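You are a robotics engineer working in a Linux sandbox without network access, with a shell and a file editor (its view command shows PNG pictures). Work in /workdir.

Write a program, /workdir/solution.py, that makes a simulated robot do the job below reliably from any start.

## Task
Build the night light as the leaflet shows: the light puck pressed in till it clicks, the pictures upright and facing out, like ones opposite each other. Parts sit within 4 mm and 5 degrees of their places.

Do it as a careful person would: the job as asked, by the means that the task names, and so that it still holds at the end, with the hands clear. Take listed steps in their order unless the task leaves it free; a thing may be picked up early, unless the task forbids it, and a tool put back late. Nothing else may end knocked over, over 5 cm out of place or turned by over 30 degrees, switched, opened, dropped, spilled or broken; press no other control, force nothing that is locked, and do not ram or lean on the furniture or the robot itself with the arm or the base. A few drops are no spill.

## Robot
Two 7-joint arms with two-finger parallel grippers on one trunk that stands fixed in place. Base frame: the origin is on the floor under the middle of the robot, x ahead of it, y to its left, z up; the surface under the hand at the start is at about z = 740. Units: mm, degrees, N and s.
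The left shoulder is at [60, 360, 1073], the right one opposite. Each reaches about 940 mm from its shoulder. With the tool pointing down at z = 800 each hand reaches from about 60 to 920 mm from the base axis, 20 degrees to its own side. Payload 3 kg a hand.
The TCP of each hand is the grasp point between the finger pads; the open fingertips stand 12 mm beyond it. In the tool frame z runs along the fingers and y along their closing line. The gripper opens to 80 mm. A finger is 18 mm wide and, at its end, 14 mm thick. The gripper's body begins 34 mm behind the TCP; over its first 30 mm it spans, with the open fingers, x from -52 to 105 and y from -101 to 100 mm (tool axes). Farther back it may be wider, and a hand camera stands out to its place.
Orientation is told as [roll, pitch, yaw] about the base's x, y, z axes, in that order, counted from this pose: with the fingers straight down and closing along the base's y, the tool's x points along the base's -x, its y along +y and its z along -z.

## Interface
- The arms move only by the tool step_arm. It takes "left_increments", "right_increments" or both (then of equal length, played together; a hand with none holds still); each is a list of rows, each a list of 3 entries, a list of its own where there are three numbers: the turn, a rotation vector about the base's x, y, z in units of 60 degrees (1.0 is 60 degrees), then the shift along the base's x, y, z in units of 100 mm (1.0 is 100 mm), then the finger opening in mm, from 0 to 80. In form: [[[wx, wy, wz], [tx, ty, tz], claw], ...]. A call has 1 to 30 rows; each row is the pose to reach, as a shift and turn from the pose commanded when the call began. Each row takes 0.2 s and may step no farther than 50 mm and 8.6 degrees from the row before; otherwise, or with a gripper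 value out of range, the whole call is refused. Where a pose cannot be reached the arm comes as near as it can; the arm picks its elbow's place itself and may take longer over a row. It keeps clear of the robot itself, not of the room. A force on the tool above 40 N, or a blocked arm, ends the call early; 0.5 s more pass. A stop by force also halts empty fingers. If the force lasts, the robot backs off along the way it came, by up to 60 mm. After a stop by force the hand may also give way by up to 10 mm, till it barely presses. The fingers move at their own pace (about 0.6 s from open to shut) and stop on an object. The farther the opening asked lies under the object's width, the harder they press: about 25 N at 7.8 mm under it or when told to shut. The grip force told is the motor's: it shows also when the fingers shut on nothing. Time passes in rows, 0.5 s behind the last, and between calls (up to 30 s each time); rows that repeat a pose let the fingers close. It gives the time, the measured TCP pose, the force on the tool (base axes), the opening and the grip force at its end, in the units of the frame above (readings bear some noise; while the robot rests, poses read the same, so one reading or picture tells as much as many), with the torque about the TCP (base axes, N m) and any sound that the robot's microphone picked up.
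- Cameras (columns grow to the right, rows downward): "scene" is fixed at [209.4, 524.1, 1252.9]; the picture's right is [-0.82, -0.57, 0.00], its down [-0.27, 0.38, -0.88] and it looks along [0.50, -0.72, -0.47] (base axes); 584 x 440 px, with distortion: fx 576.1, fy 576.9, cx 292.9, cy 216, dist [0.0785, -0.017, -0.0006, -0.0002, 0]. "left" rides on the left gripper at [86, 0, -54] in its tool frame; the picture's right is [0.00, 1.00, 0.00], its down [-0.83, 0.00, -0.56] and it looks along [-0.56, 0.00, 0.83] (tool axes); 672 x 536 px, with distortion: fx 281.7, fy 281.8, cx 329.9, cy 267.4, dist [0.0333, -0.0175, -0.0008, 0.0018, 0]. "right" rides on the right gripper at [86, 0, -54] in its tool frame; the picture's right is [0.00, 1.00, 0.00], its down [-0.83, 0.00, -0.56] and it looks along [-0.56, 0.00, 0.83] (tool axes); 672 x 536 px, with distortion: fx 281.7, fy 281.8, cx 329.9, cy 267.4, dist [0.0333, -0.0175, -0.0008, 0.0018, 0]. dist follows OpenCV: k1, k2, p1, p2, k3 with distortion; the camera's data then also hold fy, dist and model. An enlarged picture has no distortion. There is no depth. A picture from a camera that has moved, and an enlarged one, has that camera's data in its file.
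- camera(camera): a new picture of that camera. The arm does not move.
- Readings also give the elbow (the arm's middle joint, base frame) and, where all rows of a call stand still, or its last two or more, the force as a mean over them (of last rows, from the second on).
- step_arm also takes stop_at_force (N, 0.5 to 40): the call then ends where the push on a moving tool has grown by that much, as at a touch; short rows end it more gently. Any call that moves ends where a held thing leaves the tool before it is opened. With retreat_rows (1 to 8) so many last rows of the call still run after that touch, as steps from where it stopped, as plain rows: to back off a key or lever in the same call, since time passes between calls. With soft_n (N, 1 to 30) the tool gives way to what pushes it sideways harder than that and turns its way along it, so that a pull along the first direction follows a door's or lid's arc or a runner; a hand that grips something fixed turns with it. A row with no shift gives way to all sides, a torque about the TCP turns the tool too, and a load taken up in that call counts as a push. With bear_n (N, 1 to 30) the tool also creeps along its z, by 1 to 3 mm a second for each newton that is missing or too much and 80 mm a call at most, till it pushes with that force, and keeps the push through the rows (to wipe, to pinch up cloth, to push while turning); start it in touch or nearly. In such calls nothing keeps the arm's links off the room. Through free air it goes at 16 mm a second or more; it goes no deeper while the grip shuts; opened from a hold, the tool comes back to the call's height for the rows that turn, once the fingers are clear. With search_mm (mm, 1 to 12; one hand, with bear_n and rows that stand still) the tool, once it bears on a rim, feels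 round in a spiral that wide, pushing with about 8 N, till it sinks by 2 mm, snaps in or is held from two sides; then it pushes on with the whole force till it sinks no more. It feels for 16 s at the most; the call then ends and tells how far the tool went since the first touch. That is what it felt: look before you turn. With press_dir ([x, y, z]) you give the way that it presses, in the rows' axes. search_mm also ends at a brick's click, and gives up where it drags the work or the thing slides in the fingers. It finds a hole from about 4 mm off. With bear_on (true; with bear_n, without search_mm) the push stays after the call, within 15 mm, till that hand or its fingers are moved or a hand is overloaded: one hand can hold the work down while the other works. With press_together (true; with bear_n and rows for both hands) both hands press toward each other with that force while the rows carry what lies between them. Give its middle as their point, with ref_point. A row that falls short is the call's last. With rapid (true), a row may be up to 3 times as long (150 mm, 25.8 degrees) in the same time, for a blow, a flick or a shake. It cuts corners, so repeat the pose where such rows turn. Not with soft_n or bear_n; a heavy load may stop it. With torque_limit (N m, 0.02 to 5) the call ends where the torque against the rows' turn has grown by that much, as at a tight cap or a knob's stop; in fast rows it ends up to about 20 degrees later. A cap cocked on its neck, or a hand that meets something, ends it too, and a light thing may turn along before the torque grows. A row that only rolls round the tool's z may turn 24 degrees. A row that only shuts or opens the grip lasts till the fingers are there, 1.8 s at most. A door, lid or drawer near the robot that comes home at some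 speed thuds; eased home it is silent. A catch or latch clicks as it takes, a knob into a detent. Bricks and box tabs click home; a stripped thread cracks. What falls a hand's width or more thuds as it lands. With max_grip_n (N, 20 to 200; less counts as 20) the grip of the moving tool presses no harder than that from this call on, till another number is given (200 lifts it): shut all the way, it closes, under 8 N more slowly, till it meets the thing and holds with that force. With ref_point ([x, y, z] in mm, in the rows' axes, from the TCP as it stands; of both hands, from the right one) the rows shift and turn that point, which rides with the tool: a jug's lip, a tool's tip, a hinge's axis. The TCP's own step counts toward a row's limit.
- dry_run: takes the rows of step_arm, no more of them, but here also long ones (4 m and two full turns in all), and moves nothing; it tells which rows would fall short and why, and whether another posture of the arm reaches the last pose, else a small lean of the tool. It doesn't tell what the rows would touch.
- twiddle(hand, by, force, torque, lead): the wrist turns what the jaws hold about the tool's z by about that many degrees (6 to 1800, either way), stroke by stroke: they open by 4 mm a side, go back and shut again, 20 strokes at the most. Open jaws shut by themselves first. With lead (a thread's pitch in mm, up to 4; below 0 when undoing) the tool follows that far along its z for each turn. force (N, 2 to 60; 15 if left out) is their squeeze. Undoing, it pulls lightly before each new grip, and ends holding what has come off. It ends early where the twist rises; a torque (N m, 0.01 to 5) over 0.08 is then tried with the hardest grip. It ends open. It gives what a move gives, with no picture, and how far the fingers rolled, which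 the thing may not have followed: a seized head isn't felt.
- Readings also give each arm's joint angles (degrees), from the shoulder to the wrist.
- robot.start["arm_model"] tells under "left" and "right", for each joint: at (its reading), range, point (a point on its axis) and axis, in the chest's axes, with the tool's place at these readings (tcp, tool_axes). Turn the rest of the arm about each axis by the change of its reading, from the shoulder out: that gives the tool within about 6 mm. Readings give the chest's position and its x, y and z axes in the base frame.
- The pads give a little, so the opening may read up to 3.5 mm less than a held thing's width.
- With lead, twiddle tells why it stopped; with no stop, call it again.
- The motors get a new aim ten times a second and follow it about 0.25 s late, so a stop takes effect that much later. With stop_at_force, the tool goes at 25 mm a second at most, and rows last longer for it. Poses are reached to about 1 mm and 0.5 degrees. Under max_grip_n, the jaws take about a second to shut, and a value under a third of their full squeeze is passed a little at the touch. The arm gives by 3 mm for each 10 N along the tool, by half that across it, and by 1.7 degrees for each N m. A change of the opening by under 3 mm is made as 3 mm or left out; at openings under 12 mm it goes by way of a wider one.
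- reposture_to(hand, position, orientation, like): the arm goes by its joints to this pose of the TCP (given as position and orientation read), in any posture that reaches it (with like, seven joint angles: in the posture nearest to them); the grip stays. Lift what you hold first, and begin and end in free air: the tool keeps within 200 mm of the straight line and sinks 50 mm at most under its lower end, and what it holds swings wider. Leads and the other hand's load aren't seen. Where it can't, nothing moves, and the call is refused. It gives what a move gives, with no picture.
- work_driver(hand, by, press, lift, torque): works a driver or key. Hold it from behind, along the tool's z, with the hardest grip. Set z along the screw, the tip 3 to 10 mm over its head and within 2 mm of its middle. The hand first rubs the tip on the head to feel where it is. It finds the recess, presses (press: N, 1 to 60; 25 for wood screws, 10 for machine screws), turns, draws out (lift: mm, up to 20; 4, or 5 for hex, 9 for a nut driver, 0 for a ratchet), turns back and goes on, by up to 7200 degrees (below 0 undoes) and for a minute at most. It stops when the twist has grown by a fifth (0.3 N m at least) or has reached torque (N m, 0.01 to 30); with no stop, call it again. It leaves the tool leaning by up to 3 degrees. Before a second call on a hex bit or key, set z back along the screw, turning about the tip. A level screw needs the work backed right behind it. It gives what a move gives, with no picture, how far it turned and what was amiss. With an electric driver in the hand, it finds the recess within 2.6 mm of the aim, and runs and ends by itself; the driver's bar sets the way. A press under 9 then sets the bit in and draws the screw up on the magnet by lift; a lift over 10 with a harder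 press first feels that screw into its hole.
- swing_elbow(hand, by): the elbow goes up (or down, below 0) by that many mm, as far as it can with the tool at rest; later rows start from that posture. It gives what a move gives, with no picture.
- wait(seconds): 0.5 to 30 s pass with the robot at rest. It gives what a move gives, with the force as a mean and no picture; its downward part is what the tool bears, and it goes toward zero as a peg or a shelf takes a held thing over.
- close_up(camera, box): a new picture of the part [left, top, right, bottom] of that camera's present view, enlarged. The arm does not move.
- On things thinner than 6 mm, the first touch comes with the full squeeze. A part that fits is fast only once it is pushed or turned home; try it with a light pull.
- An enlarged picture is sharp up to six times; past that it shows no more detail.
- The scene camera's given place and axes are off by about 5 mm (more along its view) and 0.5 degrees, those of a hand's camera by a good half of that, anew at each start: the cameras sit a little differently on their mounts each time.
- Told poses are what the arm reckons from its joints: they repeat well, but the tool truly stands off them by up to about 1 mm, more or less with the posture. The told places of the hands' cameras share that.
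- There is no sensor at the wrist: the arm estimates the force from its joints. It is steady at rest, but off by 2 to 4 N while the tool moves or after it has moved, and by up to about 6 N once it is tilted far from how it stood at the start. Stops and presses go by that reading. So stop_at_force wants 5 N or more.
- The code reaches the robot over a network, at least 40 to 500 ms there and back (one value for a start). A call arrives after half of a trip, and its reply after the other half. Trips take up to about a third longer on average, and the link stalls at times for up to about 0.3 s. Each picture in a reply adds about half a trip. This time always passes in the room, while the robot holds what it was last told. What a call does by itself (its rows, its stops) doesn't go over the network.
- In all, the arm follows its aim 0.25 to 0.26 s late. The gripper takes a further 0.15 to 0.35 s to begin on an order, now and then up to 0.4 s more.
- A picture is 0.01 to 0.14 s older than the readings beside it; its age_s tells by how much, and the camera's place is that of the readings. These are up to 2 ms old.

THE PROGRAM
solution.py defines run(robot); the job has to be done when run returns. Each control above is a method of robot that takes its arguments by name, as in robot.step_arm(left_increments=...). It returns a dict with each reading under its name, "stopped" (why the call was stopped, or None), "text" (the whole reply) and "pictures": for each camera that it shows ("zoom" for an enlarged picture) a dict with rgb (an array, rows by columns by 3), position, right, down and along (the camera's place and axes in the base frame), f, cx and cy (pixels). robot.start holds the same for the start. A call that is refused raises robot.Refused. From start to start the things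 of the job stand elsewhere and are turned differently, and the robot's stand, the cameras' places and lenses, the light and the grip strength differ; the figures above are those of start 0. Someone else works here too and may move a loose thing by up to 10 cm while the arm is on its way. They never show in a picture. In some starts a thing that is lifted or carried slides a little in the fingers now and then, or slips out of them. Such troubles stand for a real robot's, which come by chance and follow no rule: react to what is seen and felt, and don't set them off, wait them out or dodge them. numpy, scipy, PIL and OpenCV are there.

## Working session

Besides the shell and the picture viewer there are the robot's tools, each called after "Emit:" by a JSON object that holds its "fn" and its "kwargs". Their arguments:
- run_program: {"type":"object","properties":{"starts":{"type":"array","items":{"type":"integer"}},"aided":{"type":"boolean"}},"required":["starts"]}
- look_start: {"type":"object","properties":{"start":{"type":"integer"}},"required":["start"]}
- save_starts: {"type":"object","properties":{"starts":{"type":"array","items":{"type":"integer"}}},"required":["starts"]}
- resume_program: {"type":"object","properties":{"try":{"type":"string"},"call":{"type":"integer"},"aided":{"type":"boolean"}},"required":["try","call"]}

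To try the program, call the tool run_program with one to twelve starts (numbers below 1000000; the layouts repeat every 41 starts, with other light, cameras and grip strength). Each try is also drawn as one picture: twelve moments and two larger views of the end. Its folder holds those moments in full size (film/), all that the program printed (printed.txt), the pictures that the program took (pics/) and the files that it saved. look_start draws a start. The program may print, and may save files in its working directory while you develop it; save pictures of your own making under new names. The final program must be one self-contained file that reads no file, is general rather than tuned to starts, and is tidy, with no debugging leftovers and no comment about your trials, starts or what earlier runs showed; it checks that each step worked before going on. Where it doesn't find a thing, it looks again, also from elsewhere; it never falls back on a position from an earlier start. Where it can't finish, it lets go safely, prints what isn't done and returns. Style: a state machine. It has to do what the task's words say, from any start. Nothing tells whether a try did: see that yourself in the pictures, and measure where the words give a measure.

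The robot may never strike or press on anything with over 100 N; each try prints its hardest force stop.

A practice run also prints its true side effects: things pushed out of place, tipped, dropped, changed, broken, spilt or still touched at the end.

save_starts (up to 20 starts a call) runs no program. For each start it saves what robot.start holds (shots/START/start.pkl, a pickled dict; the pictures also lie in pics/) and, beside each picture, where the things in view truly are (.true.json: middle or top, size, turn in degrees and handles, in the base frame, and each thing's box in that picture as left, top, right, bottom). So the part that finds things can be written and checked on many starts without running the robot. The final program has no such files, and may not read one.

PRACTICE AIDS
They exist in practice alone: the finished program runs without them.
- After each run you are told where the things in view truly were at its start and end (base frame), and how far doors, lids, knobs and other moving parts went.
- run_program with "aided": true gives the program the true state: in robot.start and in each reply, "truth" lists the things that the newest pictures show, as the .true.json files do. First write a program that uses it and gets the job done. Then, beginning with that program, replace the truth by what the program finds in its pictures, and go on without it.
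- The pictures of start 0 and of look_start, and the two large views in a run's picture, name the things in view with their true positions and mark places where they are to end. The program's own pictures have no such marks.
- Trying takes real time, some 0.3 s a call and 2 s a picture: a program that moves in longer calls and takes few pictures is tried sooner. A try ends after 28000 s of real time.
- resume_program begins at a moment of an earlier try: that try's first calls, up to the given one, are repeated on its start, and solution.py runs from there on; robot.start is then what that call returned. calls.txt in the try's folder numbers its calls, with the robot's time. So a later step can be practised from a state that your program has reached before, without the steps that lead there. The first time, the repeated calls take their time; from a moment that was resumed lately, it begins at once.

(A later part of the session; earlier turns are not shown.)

```bash
cd /workdir; head -62 truth.txt; cat > solution.py <<'EOF'
import numpy as np
from PIL import Image
def run(robot):
    print([m for m in dir(robot) if not m.startswith('_')])
    for i,box in enumerate([[260,40,500,280],[290,50,390,125],[360,70,460,145],[410,90,510,165],[270,115,370,190],[340,135,440,210],[400,145,500,220],[260,165,360,240],[320,175,420,250],[380,195,480,270],[240,240,350,322],[130,170,290,290],[290,250,510,420]]):
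        r=robot.close_up(camera='scene',box=box)
        if i==0: print(r['text']); print({k:{a:(b if a!='rgb' else b.shape) for a,b in v.items()} for k,v in r['pictures'].items()})
EOF
```

```text
0 [590.9, 145.4, 1056.2] [499.9, -226.4, 1045.9] [0.0, 0.0, 0.0] [0.0, 0.0, 0.1] {'scene': ((440, 584, 3), 576.1), 'right': ((536, 672, 3), 281.7), 'left': ((536, 672, 3), 281.7)}
     beige lamp tray [630.0, 190.0, 749.0] [190.0, 200.0, 18.0] -99.0 0
     green lamp tray [640.0, -301.0, 751.0] [240.0, 200.0, 22.0] -106.0 0
     jellyfish panel [592.0, -219.0, 785.0] [78.0, 3.0, 83.0] -106.0 0
     jellyfish panel [680.0, -244.0, 785.0] [78.0, 3.0, 83.0] -106.0 0
     lamp base [661.0, -70.0, 750.0] [112.0, 112.0, 20.0] -162.0 0
     lamp post [674.0, 117.0, 794.0] [16.0, 16.0, 98.0] -99.0 0
     lamp post [681.0, 160.0, 794.0] [16.0, 16.0, 98.0] -99.0 0
     lamp post [688.0, 204.0, 794.0] [16.0, 16.0, 98.0] -99.0 0
     lamp post [695.0, 247.0, 794.0] [16.0, 16.0, 98.0] -99.0 0
     lamp roof [626.0, -351.0, 768.0] [113.0, 113.0, 49.0] -106.0 0
     light puck [644.0, 202.0, 761.0] [40.0, 40.0, 34.0] -10.0 0
     whale panel [636.0, -232.0, 785.0] [78.0, 3.0, 83.0] -106.0 0
     whale panel [725.0, -257.0, 785.0] [78.0, 3.0, 83.0] -106.0 0
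     yellow diffuser [629.0, 130.0, 772.0] [30.0, 30.0, 56.0] -28.0 0
1 [625.5, 210.8, 986.4] [503.6, -215.9, 1042.1] [0.0, 0.0, 0.1] [0.0, 0.0, 0.0] {'scene': ((440, 584, 3), 550.2), 'right': ((536, 672, 3), 281.7), 'left': ((536, 672, 3), 281.7)}
     beige lamp tray [722.0, 230.0, 749.0] [190.0, 200.0, 18.0] -93.0 0
     green lamp tray [749.0, -264.0, 751.0] [240.0, 200.0, 22.0] -97.0 0
     jellyfish panel [689.0, -190.0, 785.0] [78.0, 3.0, 83.0] -97.0 0
     jellyfish panel [780.0, -201.0, 785.0] [78.0, 3.0, 83.0] -97.0 0
     lamp base [741.0, -25.0, 750.0] [112.0, 112.0, 20.0] -140.0 0
     lamp post [774.0, 162.0, 794.0] [16.0, 16.0, 98.0] -93.0 0
     lamp post [776.0, 206.0, 794.0] [16.0, 16.0, 98.0] -93.0 0
     lamp post [778.0, 249.0, 794.0] [16.0, 16.0, 98.0] -93.0 0
     lamp post [780.0, 293.0, 794.0] [16.0, 16.0, 98.0] -93.0 0
     lamp roof [743.0, -316.0, 768.0] [113.0, 113.0, 49.0] -97.0 0
     light puck [684.0, 272.0, 761.0] [40.0, 40.0, 34.0] -93.0 0
     whale panel [735.0, -196.0, 785.0] [78.0, 3.0, 83.0] -97.0 0
     whale panel [826.0, -207.0, 785.0] [78.0, 3.0, 83.0] -97.0 0
     yellow diffuser [678.0, 180.0, 772.0] [30.0, 30.0, 56.0] 11.0 0
2 [632.9, 244.4, 1026.0] [470.8, -208.4, 992.7] [0.0, 0.0, 0.0] [0.0, 0.1, 0.1] {'scene': ((440, 584, 3), 591.6), 'right': ((536, 672, 3), 281.7), 'left': ((536, 672, 3), 281.7)}
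     beige lamp tray [639.0, 228.0, 749.0] [190.0, 200.0, 18.0] -86.0 0
     green lamp tray [631.0, -215.0, 751.0] [240.0, 200.0, 22.0] -90.0 0
     jellyfish panel [562.0, -149.0, 785.0] [78.0, 3.0, 83.0] -90.0 0
     jellyfish panel [654.0, -149.0, 785.0] [78.0, 3.0, 83.0] -90.0 0
     lamp base [621.0, 22.0, 750.0] [112.0, 112.0, 20.0] 173.0 0
     lamp post [689.0, 298.0, 794.0] [16.0, 16.0, 98.0] -86.0 0
     lamp post [692.0, 254.0, 794.0] [16.0, 16.0, 98.0] -86.0 0
     lamp post [695.0, 210.0, 794.0] [16.0, 16.0, 98.0] -86.0 0
     lamp post [699.0, 166.0, 794.0] [16.0, 16.0, 98.0] -86.0 0
     lamp roof [631.0, -267.0, 768.0] [113.0, 113.0, 49.0] -90.0 0
     light puck [596.0, 265.0, 761.0] [40.0, 40.0, 34.0] -86.0 0
     whale panel [608.0, -149.0, 785.0] [78.0, 3.0, 83.0] -90.0 0
     whale panel [700.0, -149.0, 785.0] [78.0, 3.0, 83.0] -90.0 0
     yellow diffuser [616.0, 178.0, 772.0] [30.0, 30.0, 56.0] -148.0 0
3 [545.7, 305.4, 1035.1] [600.1, -286.6, 1091.5] [0.0, 0.0, 0.0] [0.0, 0.0, 0.0] {'scene': ((440, 584, 3), 591.6), 'right': ((536, 672, 3), 281.7), 'left': ((536, 672, 3), 281.7)}
     beige lamp tray [633.0, 277.0, 749.0] [190.0, 200.0, 18.0] -87.0 0
     green lamp tray [651.0, -179.0, 751.0] [240.0, 200.0, 22.0] -91.0 0
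     jellyfish panel [583.0, -112.0, 785.0] [78.0, 3.0, 83.0] -91.0 0
     jellyfish panel [675.0, -113.0, 785.0] [78.0, 3.0, 83.0] -91.0 0
     lamp base [683.0, 28.0, 750.0] [112.0, 112.0, 20.0] -102.0 0
     lamp post [684.0, 346.0, 794.0] [16.0, 16.0, 98.0] -87.0 0
     lamp post [686.0, 302.0, 794.0] [16.0, 16.0, 98.0] -87.0 0
     lamp post [689.0, 258.0, 794.0] [16.0, 16.0, 98.0] -87.0 0
     lamp post [691.0, 214.0, 794.0] [16.0, 16.0, 98.0] -87.0 0
     lamp roof [651.0, -231.0, 768.0] [113.0, 113.0, 49.0] -91.0 0
     light puck [588.0, 303.0, 761.0] [40.0, 40.0, 34.0] -155.0 0
     whale panel [629.0, -113.0, 785.0] [78.0, 3.0, 83.0] -91.0 0
     whale panel [721.0, -114.0, 785.0] [78.0, 3.0, 83.0] -91.0 0
     yellow diffuser [649.0, 223.0, 772.0] [30.0, 30.0, 56.0] -161.0 0
4 [640.1, 192.7, 1059.0] [573.1, -279.2, 1021.0] [0.1, -0.1, 0.0] [0.0, 0.0, 0.1] {'scene': ((440, 584, 3), 591.6), 'right': ((536, 672, 3), 281.7), 'left': ((536, 672, 3), 281.7)}
     beige lamp tray [729.0, 235.0, 749.0] [190.0, 200.0, 18.0] -93.0 0
```

Emit:
{"fn": "run_program", "kwargs": {"starts": [6], "aided": true}}

```text
start 6: the program ran to its end; ended at 2 s after 13 calls; force stops 0; side effects: none; picture: runs/003_start6/film.png
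truly, at the start (base frame, mm): lamp base middle [669.0, 76.0, 750.0], turned -78.0 degrees; yellow diffuser middle [591.0, 240.0, 772.0], turned -90.0 degrees; lamp post middle [686.0, 346.0, 794.0], turned -90.0 degrees; lamp post middle [686.0, 302.0, 794.0], turned -90.0 degrees; lamp post middle [686.0, 258.0, 794.0], turned -90.0 degrees; lamp post middle [686.0, 214.0, 794.0], turned -90.0 degrees; whale panel middle [707.0, -92.0, 785.0], turned -85.0 degrees; jellyfish panel middle [661.0, -96.0, 785.0], turned -85.0 degrees; jellyfish panel middle [570.0, -103.0, 785.0], turned -85.0 degrees; whale panel middle [616.0, -100.0, 785.0], turned -85.0 degrees; lamp roof middle [648.0, -215.0, 768.0], turned -85.0 degrees; light puck middle [574.0, 312.0, 761.0], turned -43.0 degrees; green lamp tray middle [644.0, -163.0, 751.0], turned -85.0 degrees
truly, at the end (base frame, mm): lamp base middle [669.0, 76.0, 750.0], turned -78.0 degrees; yellow diffuser middle [591.0, 240.0, 772.0], turned -90.0 degrees; lamp post middle [686.0, 346.0, 794.0], turned -90.0 degrees; lamp post middle [686.0, 302.0, 794.0], turned -90.0 degrees; lamp post middle [686.0, 258.0, 794.0], turned -90.0 degrees; lamp post middle [686.0, 214.0, 794.0], turned -90.0 degrees; whale panel middle [707.0, -92.0, 785.0], turned -85.0 degrees; jellyfish panel middle [661.0, -96.0, 785.0], turned -85.0 degrees; jellyfish panel middle [570.0, -103.0, 785.0], turned -85.0 degrees; whale panel middle [616.0, -100.0, 785.0], turned -85.0 degrees; lamp roof middle [648.0, -215.0, 768.0], turned -85.0 degrees; light puck middle [574.0, 312.0, 761.0], turned -43.0 degrees; green lamp tray middle [644.0, -163.0, 751.0], turned -85.0 degrees
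['Refused', 'start']
1.86 times; it has an f, cx and cy of its own
{'zoom': {'position': array([  64.8, -534.4, 1320.9]), 'right': array([ 0.7091, -0.7051,  0.    ]), 'down': array([-0.3365, -0.3384, -0.8788]), 'along': array([ 0.6196,  0.6231, -0.4772]), 'f': 1099.3, 'cx': 131.9, 'cy': 324.1, 'age_s': 0.085, 'rgb': (443, 584, 3)}}
```

```bash
cd /workdir; ls runs/003_start6 runs/003_start6/pics; cat runs/003_start6/calls.txt; cat > mont.py <<'EOF'
import sys
from PIL import Image, ImageDraw
def mont(files,out,cols=3,scale=1.0):
    ims=[Image.open(f).convert('RGB') for f in files]
    ims=[im.resize((int(im.width*scale),int(im.height*scale)),Image.LANCZOS) for im in ims]
    w=max(i.width for i in ims);h=max(i.height for i in ims)
    rows=(len(ims)+cols-1)//cols
    W=Image.new('RGB',(w*cols,h*rows))
    d=ImageDraw.Draw(W)
    for i,im in enumerate(ims):
        W.paste(im,(w*(i%cols),h*(i//cols)))
        d.text((w*(i%cols)+2,h*(i//cols)+2),files[i].split('/')[-1],fill=(255,255,0))
    W.save(out)
if __name__=='__main__':
    mont(sys.argv[4:],sys.argv[1],int(sys.argv[2]),float(sys.argv[3]))
EOF
python3 mont.py pics/m.png 3 1 $(ls runs/003_start6/pics/*zoom*.png | sed -n 2,10p);python3 mont.py pics/m2.png 2 1 $(ls runs/003_start6/pics/*zoom*.png | sed -n '1p;11,13p')
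```

```text
runs/003_start6:
calls.txt
film
film.png
pics
printed.txt
solution.py

runs/003_start6/pics:
000_left.json
000_left.png
000_right.json
000_right.png
000_scene.json
000_scene.png
001_zoom.json
001_zoom.png
002_zoom.json
002_zoom.png
003_zoom.json
003_zoom.png
004_zoom.json
004_zoom.png
005_zoom.json
005_zoom.png
006_zoom.json
006_zoom.png
007_zoom.json
007_zoom.png
008_zoom.json
008_zoom.png
009_zoom.json
009_zoom.png
010_zoom.json
010_zoom.png
011_zoom.json
011_zoom.png
012_zoom.json
012_zoom.png
013_zoom.json
013_zoom.png
1 0.1 s close_up
2 0.3 s close_up
3 0.4 s close_up
4 0.6 s close_up
5 0.8 s close_up
6 0.9 s close_up
7 1.1 s close_up
8 1.2 s close_up
9 1.4 s close_up
10 1.6 s close_up
11 1.7 s close_up
12 1.9 s close_up
13 2.0 s close_up
```

View /workdir/pics/m.png

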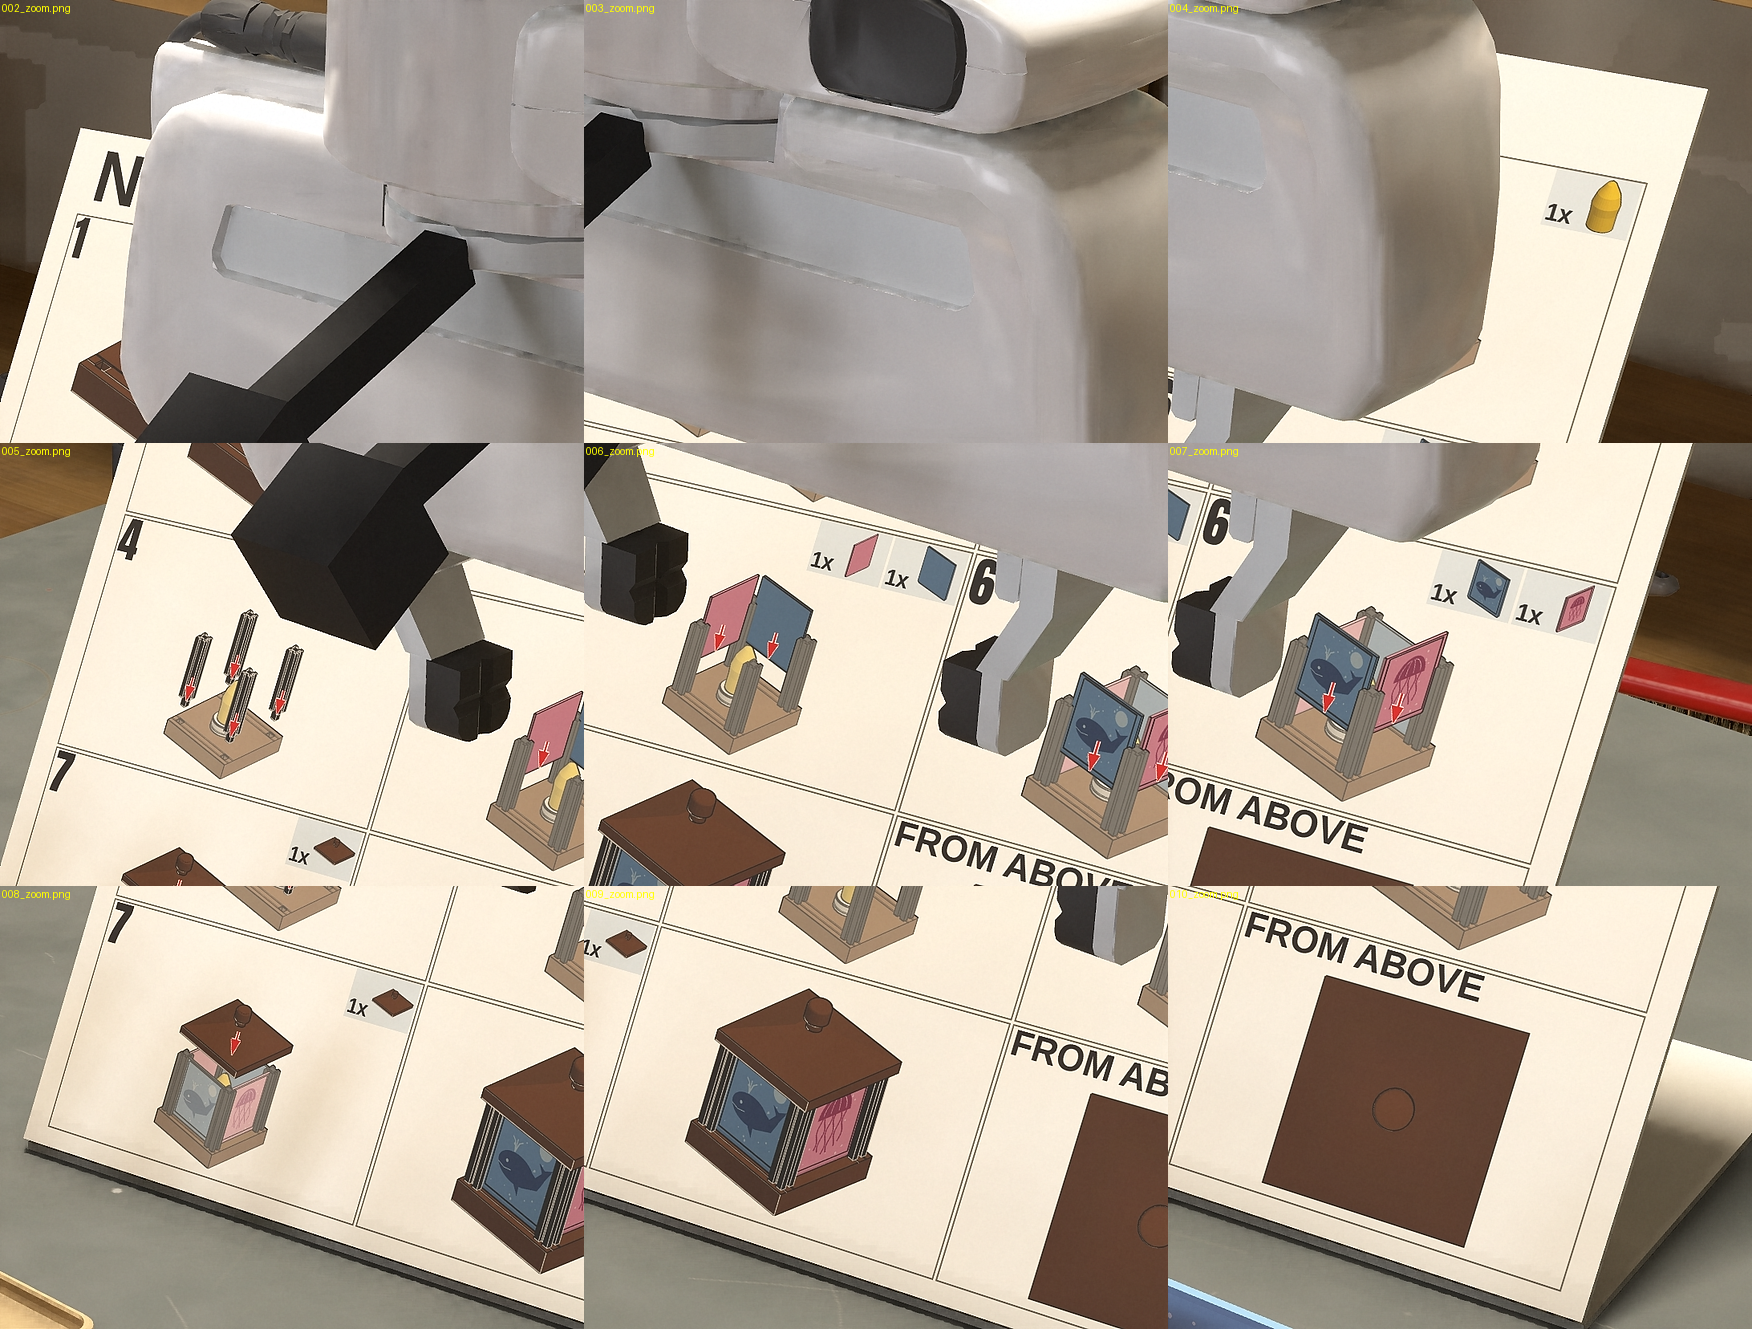

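View /workdir/pics/m2.png

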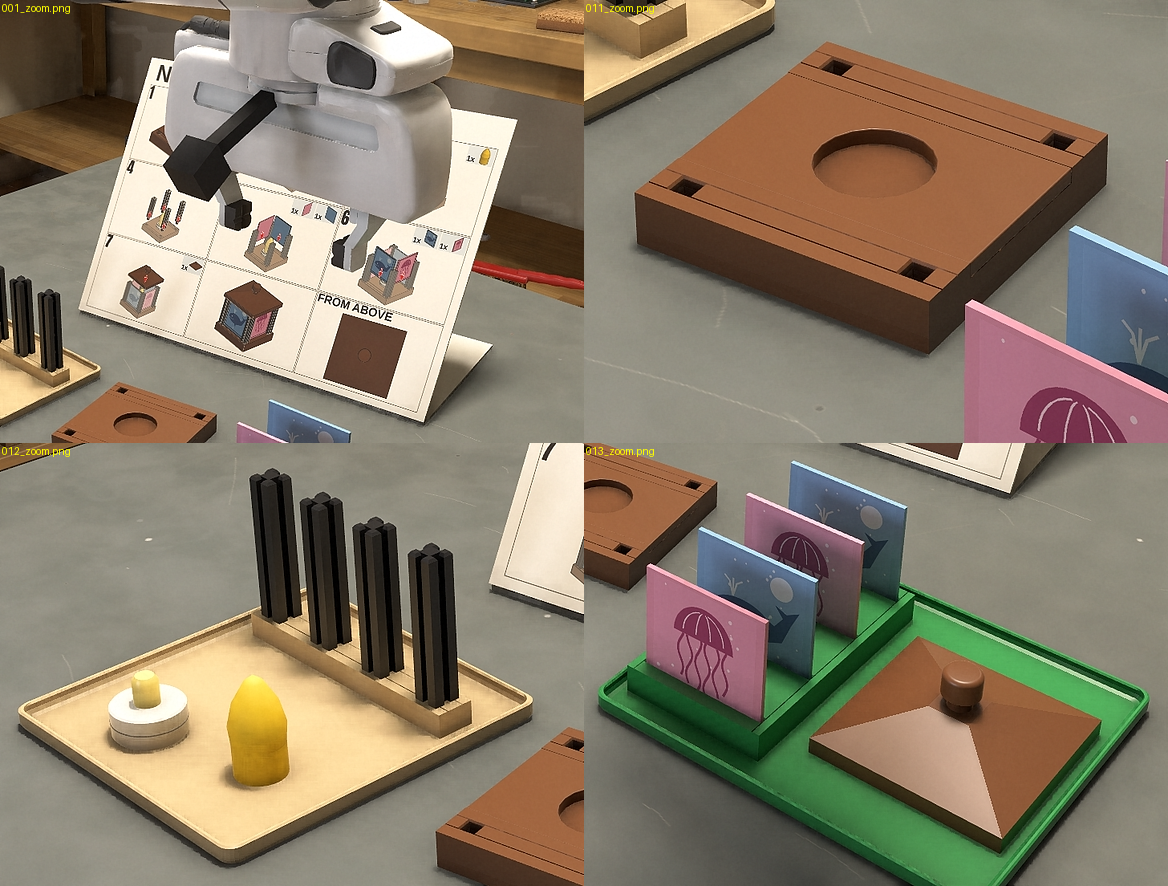

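View /workdir/runs/003_start6/film.png

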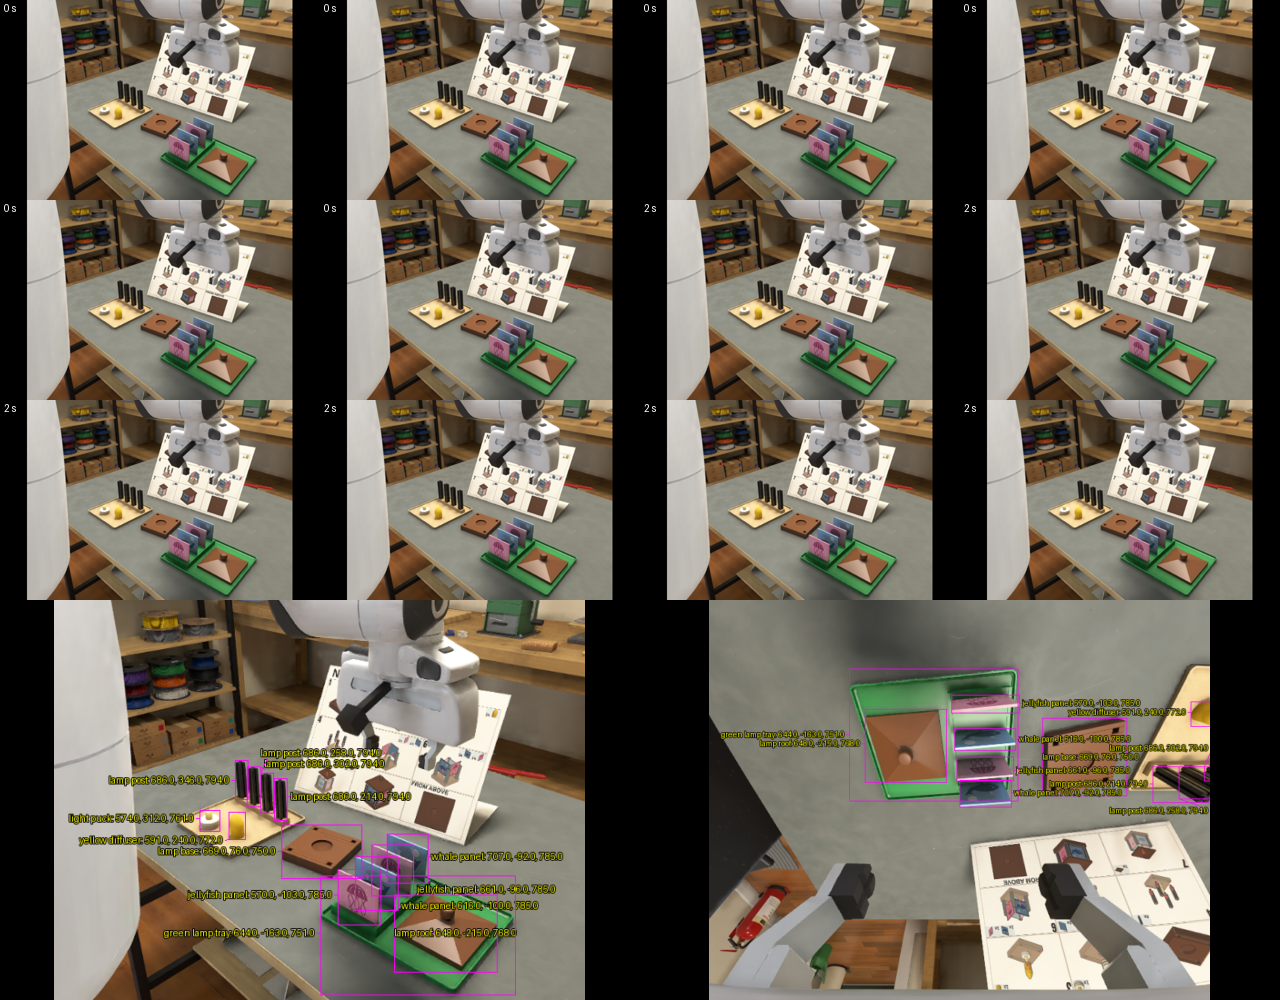

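```bash
cd /workdir; mkdir -p dev; cat > dev/explib.py <<'EOF'
import numpy as np, math, json, pickle, time
from scipy.spatial.transform import Rotation as Rot
R0=np.diag([-1.,1.,-1.])
def rot_of(rpy): return Rot.from_euler('xyz',rpy,degrees=True).as_matrix()@R0
def yawR(yaw,pitch=0): return Rot.from_euler('z',yaw,degrees=True).as_matrix()@Rot.from_euler('y',pitch,degrees=True).as_matrix()@R0
class Arm:
    def __init__(s,robot,side):
        s.robot=robot;s.side=side;s.take(robot.start);s.cp=s.p.copy();s.cR=s.R.copy();s.grip=min(80,s.opening)
    def take(s,r):
        s.r=r
        if s.side+'_position' in r:
            s.p=np.array(r[s.side+'_position'],float);s.R=rot_of(r[s.side+'_orientation']);s.opening=r[s.side+'_opening'];s.f=np.array(r[s.side+'_force']);s.q=r[s.side+'_joint angles']
    def rows(s,p,R,grip,step=40,astep=8,hold=0):
        d=np.array(p,float)-s.cp; w=Rot.from_matrix(R@s.cR.T).as_rotvec(degrees=True)
        n=max(1,int(math.ceil(max(np.linalg.norm(d)/step,np.linalg.norm(w)/astep))))
        rows=[[list(w*k/n/60),list(d*k/n/100),grip] for k in range(1,n+1)]
        return rows+[rows[-1]]*hold
    def go(s,p=None,R=None,grip=None,step=40,astep=8,hold=0,show=False,**kw):
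        p=s.cp if p is None else np.array(p,float); R=s.cR if R is None else R
        if grip is not None: s.grip=grip
        rows=s.rows(p,R,s.grip,step,astep,hold)
        if len(rows)>30:
            w=Rot.from_matrix(R@s.cR.T).as_rotvec()
            s.go((s.cp+p)/2,Rot.from_rotvec(w/2).as_matrix()@s.cR,None,step,astep,0,show,**kw)
            return s.go(p,R,None,step,astep,hold,show,**kw)
        r=s.robot.step_arm(**{s.side+'_increments':rows},**kw)
        s.take(r)
        if r['stopped'] or 'bear_n' in kw: s.cp=s.p.copy()
        else: s.cp=p.copy(); s.cR=R.copy()
        print(s.side,'go',np.round(p,1),'->',s.p,r[s.side+'_orientation'],'F',s.f,'open',s.opening,r[s.side+'_grasp_force'],'q',s.q,r['stopped'],r.get('sound'),list(r['pictures']) if r.get('pictures') else '')
        if show: print(r['text']); print(list(r))
        return r
def proj(pic,P):
    d=np.array(P,float)-pic['position']; z=d@pic['along']
    return np.array([pic['cx']+pic['f']*(d@pic['right'])/z,pic['cy']+pic['f']*(d@pic['down'])/z])
def zoom_at(robot,side,arm,P,half):
    pic=dict(position=arm.p+arm.R@np.array([86,0,-54.]),right=arm.R@np.array([0,1.,0]),down=arm.R@np.array([-.8267,0,-.5627]),along=arm.R@np.array([-.5627,0,.8267]),f=281.7,cx=329.9,cy=267.4)
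    u,v=proj(pic,P); h=half*.8
    u=np.clip(u,half,672-half);v=np.clip(v,h,536-h)
    return robot.close_up(camera=side,box=[int(u-half),int(v-h),int(u+half),int(v+h)])
def things(r,name): return [t for t in (r['truth']['things'] if isinstance(r['truth'],dict) else r['truth']) if name in t['name']]
EOF
cat > dev/e1.py <<'EOF'
def run(robot):
    print(robot.start['truth'])
    L=Arm(robot,'left');R=Arm(robot,'right')
    base=np.array(things(robot.start,'base')[0]['centre'])
    posts=sorted([t['centre'] for t in things(robot.start,'post')],key=lambda c:c[1])
    puck=np.array(things(robot.start,'puck')[0]['centre'])
    dif=np.array(things(robot.start,'diffuser')[0]['centre'])
    roof=np.array(things(robot.start,'roof')[0]['centre'])
    pan=sorted([t['centre'] for t in things(robot.start,'panel')],key=lambda c:c[0])
    R.go([600,-30,1000],yawR(0,-65),show=True)
    r=robot.camera(camera='right'); print(r['text'],list(r)); print(r.get('truth'))
    for u in (170,280,390):
        for v in (60,150,240):
            robot.close_up(camera='right',box=[u,v,u+130,v+104])
    R.go(base+[30,0,90],yawR(0))
    robot.camera(camera='right')
    zoom_at(robot,'right',R,base,120)
    zoom_at(robot,'right',R,base+[-45,45,10],56)
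    R.go(R.cp+[0,0,100],yawR(0))
    R.go([pan[0][0]-40,pan[0][1],900],yawR(0))
    robot.camera(camera='right')
    zoom_at(robot,'right',R,pan[0],100)
    R.go(R.cp+[-60,-200,100],yawR(0))
    L.go([posts[1][0]-30,posts[1][1],900],yawR(0))
    robot.camera(camera='left')
    zoom_at(robot,'left',L,np.array(posts[1])+[0,0,45],56)
    zoom_at(robot,'left',L,np.array(posts[1])+[0,0,-40],56)
    L.go([posts[1][0]+60,posts[1][1],870],yawR(0))
    robot.camera(camera='left')
    zoom_at(robot,'left',L,np.array(posts[1])+[0,0,49],56)
    L.go([puck[0]-20,puck[1],870],yawR(0))
    robot.camera(camera='left')
    zoom_at(robot,'left',L,puck,56)
    zoom_at(robot,'left',L,dif,70)
EOF
cat dev/explib.py dev/e1.py > solution.py
```

```text
(no output)
```

Emit:
{"fn": "run_program", "kwargs": {"starts": [6], "aided": true}}

```text
start 6: the program ran to its end; ended at 23 s after 31 calls; force stops 0; side effects: none; picture: runs/004_start6/film.png
truly, at the start (base frame, mm): lamp base middle [669.0, 76.0, 750.0], turned -78.0 degrees; yellow diffuser middle [591.0, 240.0, 772.0], turned -90.0 degrees; lamp post middle [686.0, 346.0, 794.0], turned -90.0 degrees; lamp post middle [686.0, 302.0, 794.0], turned -90.0 degrees; lamp post middle [686.0, 258.0, 794.0], turned -90.0 degrees; lamp post middle [686.0, 214.0, 794.0], turned -90.0 degrees; whale panel middle [707.0, -92.0, 785.0], turned -85.0 degrees; jellyfish panel middle [661.0, -96.0, 785.0], turned -85.0 degrees; jellyfish panel middle [570.0, -103.0, 785.0], turned -85.0 degrees; whale panel middle [616.0, -100.0, 785.0], turned -85.0 degrees; lamp roof middle [648.0, -215.0, 768.0], turned -85.0 degrees; light puck middle [574.0, 312.0, 761.0], turned -43.0 degrees; green lamp tray middle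 [644.0, -163.0, 751.0], turned -85.0 degrees
truly, at the end (base frame, mm): lamp base middle [669.0, 76.0, 750.0], turned -78.0 degrees; yellow diffuser middle [591.0, 240.0, 772.0], turned -90.0 degrees; lamp post middle [686.0, 346.0, 794.0], turned -90.0 degrees; lamp post middle [686.0, 302.0, 794.0], turned -90.0 degrees; lamp post middle [686.0, 258.0, 794.0], turned -90.0 degrees; lamp post middle [686.0, 214.0, 794.0], turned -90.0 degrees; whale panel middle [707.0, -92.0, 785.0], turned -85.0 degrees; jellyfish panel middle [661.0, -96.0, 785.0], turned -85.0 degrees; jellyfish panel middle [570.0, -103.0, 785.0], turned -85.0 degrees; whale panel middle [616.0, -100.0, 785.0], turned -85.0 degrees; lamp roof middle [648.0, -215.0, 768.0], turned -85.0 degrees; light puck middle [574.0, 312.0, 761.0], turned -43.0 degrees; beige lamp tray middle [631.0, 280.0, 749.0], turned -90.0 degrees; green lamp tray middle [644.0, -163.0, 751.0], turned -85.0 degrees; night light leaflet middle [940.0, 121.0, 873.0], turned -80.0 degrees
4.0], 'size': [16.0, 16.0, 98.0], 'yaw': -90.0, 'tilt': 0, 'foot_top_z': [745.0, 843.0]}, {'name': 'whale panel', 'centre': [707.0, -92.0, 785.0], 'size': [78.0, 3.0, 83.0], 'yaw': -85.0, 'tilt': 0, 'foot_top_z': [744.0, 827.0]}, {'name': 'jellyfish panel', 'centre': [661.0, -96.0, 785.0], 'size': [78.0, 3.0, 83.0], 'yaw': -85.0, 'tilt': 0, 'foot_top_z': [744.0, 827.0]}, {'name': 'jellyfish panel', 'centre': [570.0, -103.0, 785.0], 'size': [78.0, 3.0, 83.0], 'yaw': -85.0, 'tilt': 0, 'foot_top_z': [744.0, 827.0]}, {'name': 'whale panel', 'centre': [616.0, -100.0, 785.0], 'size': [78.0, 3.0, 83.0], 'yaw': -85.0, 'tilt': 0, 'foot_top_z': [744.0, 827.0]}, {'name': 'lamp roof', 'centre': [648.0, -215.0, 768.0], 'size': [113.0, 113.0, 49.0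], 'yaw': -85.0, 'tilt': 0, 'foot_top_z': [744.0, 793.0]}, {'name': 'light puck', 'centre': [574.0, 312.0, 761.0], 'size': [40.0, 40.0, 34.0], 'yaw': -43.0, 'tilt': 0, 'foot_top_z': [744.0, 778.0]}, {'name': 'green lamp tray', 'centre': [644.0, -163.0, 751.0], 'size': [240.0, 200.0, 22.0], 'yaw': -85.0, 'tilt': 0, 'foot_top_z': [740.0, 762.0]}, {'name': 'beige lamp tray', 'centre': [631.0, 280.0, 749.0], 'size': [190.0, 200.0, 18.0], 'yaw': -90.0, 'tilt': 0, 'foot_top_z': [740.0, 758.0]}, {'name': 'night light leaflet', 'centre': [940.0, 121.0, 873.0], 'size': [420.0, 193.0, 265.0], 'yaw': -80.0, 'tilt': 0, 'foot_top_z': [740.0, 1005.0]}]
right go [699.  76. 840.] -> [699.6  75.7 840. ] [-0.1, -0.1, -0.3] F [-1.3 -2.4 -0.2] open 79.9 0.2 q [42.8, 59.3, -14.0, 61.7, 13.7, 60.5, 29.0] None None 
right go [699.  76. 940.] -> [699.5  75.2 940.4] [0.0, -0.3, -0.3] F [-0.9 -0.9  0. ] open 79.9 0.0 q [42.8, 51.7, -14.6, 60.2, 12.0, 69.2, 29.7] None None 
right go [ 530. -103.  900.] -> [ 529.6 -103.5  899.9] [0.0, -0.3, -0.3] F [-0.5  0.1 -0.5] open 79.9 0.1 q [49.3, 13.4, -20.5, 130.3, 7.5, 37.0, 23.7] None None 
right go [ 470. -303. 1000.] -> [ 469.7 -302.9  999.5] [0.1, -0.3, -0.3] F [ 0.1 -1.  -0.7] open 79.9 0.0 q [38.1, -20.3, -30.4, 149.0, -13.3, 49.2, 18.3] None None 
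left go [656. 258. 900.] -> [656.5 257.3 899.8] [0.2, 0.2, 0.1] F [ 0.7  0.5 -0.1] open 79.9 0.0 q [-15.3, 25.0, 26.2, 114.4, -15.7, 44.2, 20.4] None None 
left go [746. 258. 870.] -> [745.9 257.6 870. ] [0.0, 0.2, 0.0] F [-1.4  0.5  1.8] open 79.9 0.0 q [-9.9, 41.4, 22.2, 91.6, -18.7, 51.0, 19.1] None None 
left go [554. 312. 870.] -> [555.  311.1 869.9] [0.0, 0.0, 0.0] F [-1.6 -0.7  0. ] open 79.9 0.0 q [-23.6, 13.1, 28.1, 137.8, -12.0, 31.1, 14.2] None None
```

```bash
cd /workdir; cut -c1-300 runs/004_start6/printed.txt | head -40; ls runs/004_start6/pics/*.png | xargs -n1 basename | tr '\n' ' '; python3 mont.py pics/m.png 4 .7 $(ls runs/004_start6/pics/*.png | sed -n 4,13p); python3 mont.py pics/m2.png 3 .9 $(ls runs/004_start6/pics/*.png | sed -n 14,30p)
```

```text
[{'name': 'lamp base', 'centre': [669.0, 76.0, 750.0], 'size': [112.0, 112.0, 20.0], 'yaw': -78.0, 'tilt': 0, 'foot_top_z': [740.0, 760.0]}, {'name': 'yellow diffuser', 'centre': [591.0, 240.0, 772.0], 'size': [30.0, 30.0, 56.0], 'yaw': -90.0, 'tilt': 0, 'foot_top_z': [744.0, 800.0]}, {'name': 'lamp
right go [ 600.  -30. 1000.] -> [ 599.4  -30.  1000.6] [0.7, -64.9, -0.4] F [-1.3 -2.2  0.9] open 79.9 0.1 q [108.4, 55.0, -75.7, 136.1, 5.8, -17.9, 57.9] None None 
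clock: 4.0
left_position: [344.0, 669.3, 995.7]
left_orientation: [0.0, 0.0, 0.0]
left_force: [1.0, -0.3, 2.7]
left_torque: [0.01, 0.02, -0.07]
left_opening: 79.9
left_grasp_force: 0.1
left_joint angles: [-48.3, -16.0, 0.9, 148.2, 0.3, 47.8, -47.7]
left_elbow: [56.1, 353.1, 1399.0]
right_position: [599.4, -30.0, 1000.6]
right_orientation: [0.7, -64.9, -0.4]
right_force: [-1.3, -2.2, 0.9]
right_torque: [0.34, -0.15, -0.24]
right_opening: 79.9
right_grasp_force: 0.1
right_joint angles: [108.4, 55.0, -75.7, 136.1, 5.8, -17.9, 57.9]
right_elbow: [50.9, -78.2, 1237.9]
right joints allow a turn about the tool's z of: [130.0, -350.0]
chest position: [0.1, -0.2, 1073.1]
chest axes: [[1.0, 0.0, -0.0001], [0.0, 1.0, 0.0001], [0.0001, -0.0001, 1.0]]
['stopped', 'text', 'clock', 'left_position', 'left_orientation', 'left_force', 'left_torque', 'left_opening', 'left_grasp_force', 'left_joint angles', 'left_elbow', 'right_position', 'right_orientation', 'right_force', 'right_torque', 'right_opening', 'right_grasp_force', 'right_joint angles', 'rig
taken ['stopped', 'text', 'taken', 'truth', 'pictures']
[{'name': 'lamp base', 'centre': [669.0, 76.0, 750.0], 'size': [112.0, 112.0, 20.0], 'yaw': -78.0, 'tilt': 0, 'foot_top_z': [740.0, 760.0]}, {'name': 'yellow diffuser', 'centre': [591.0, 240.0, 772.0], 'size': [30.0, 30.0, 56.0], 'yaw': -90.0, 'tilt': 0, 'foot_top_z': [744.0, 800.0]}, {'name': 'lamp
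right go [699.  76. 840.] -> [699.6  75.7 840. ] [-0.1, -0.1, -0.3] F [-1.3 -2.4 -0.2] open 79.9 0.2 q [42.8, 59.3, -14.0, 61.7, 13.7, 60.5, 29.0] None None 
right go [699.  76. 940.] -> [699.5  75.2 940.4] [0.0, -0.3, -0.3] F [-0.9 -0.9  0. ] open 79.9 0.0 q [42.8, 51.7, -14.6, 60.2, 12.0, 69.2, 29.7] None None 
right go [ 530. -103.  900.] -> [ 529.6 -103.5  899.9] [0.0, -0.3, -0.3] F [-0.5  0.1 -0.5] open 79.9 0.1 q [49.3, 13.4, -20.5, 130.3, 7.5, 37.0, 23.7] None None 
right go [ 470. -303. 1000.] -> [ 469.7 -302.9  999.5] [0.1, -0.3, -0.3] F [ 0.1 -1.  -0.7] open 79.9 0.0 q [38.1, -20.3, -30.4, 149.0, -13.3, 49.2, 18.3] None None 
left go [656. 258. 900.] -> [656.5 257.3 899.8] [0.2, 0.2, 0.1] F [ 0.7  0.5 -0.1] open 79.9 0.0 q [-15.3, 25.0, 26.2, 114.4, -15.7, 44.2, 20.4] None None 
left go [746. 258. 870.] -> [745.9 257.6 870. ] [0.0, 0.2, 0.0] F [-1.4  0.5  1.8] open 79.9 0.0 q [-9.9, 41.4, 22.2, 91.6, -18.7, 51.0, 19.1] None None 
left go [554. 312. 870.] -> [555.  311.1 869.9] [0.0, 0.0, 0.0] F [-1.6 -0.7  0. ] open 79.9 0.0 q [-23.6, 13.1, 28.1, 137.8, -12.0, 31.1, 14.2] None None 
000_left.png 000_right.png 000_scene.png 002_right.png 003_zoom.png 004_zoom.png 005_zoom.png 006_zoom.png 007_zoom.png 008_zoom.png 010_zoom.png 011_zoom.png 012_zoom.png 014_right.png 015_zoom.png 016_zoom.png 020_right.png 021_zoom.png 025_left.png 026_zoom.png 027_zoom.png 029_left.png 030_zoom.png 032_left.png 033_zoom.png 034_zoom.png 
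```

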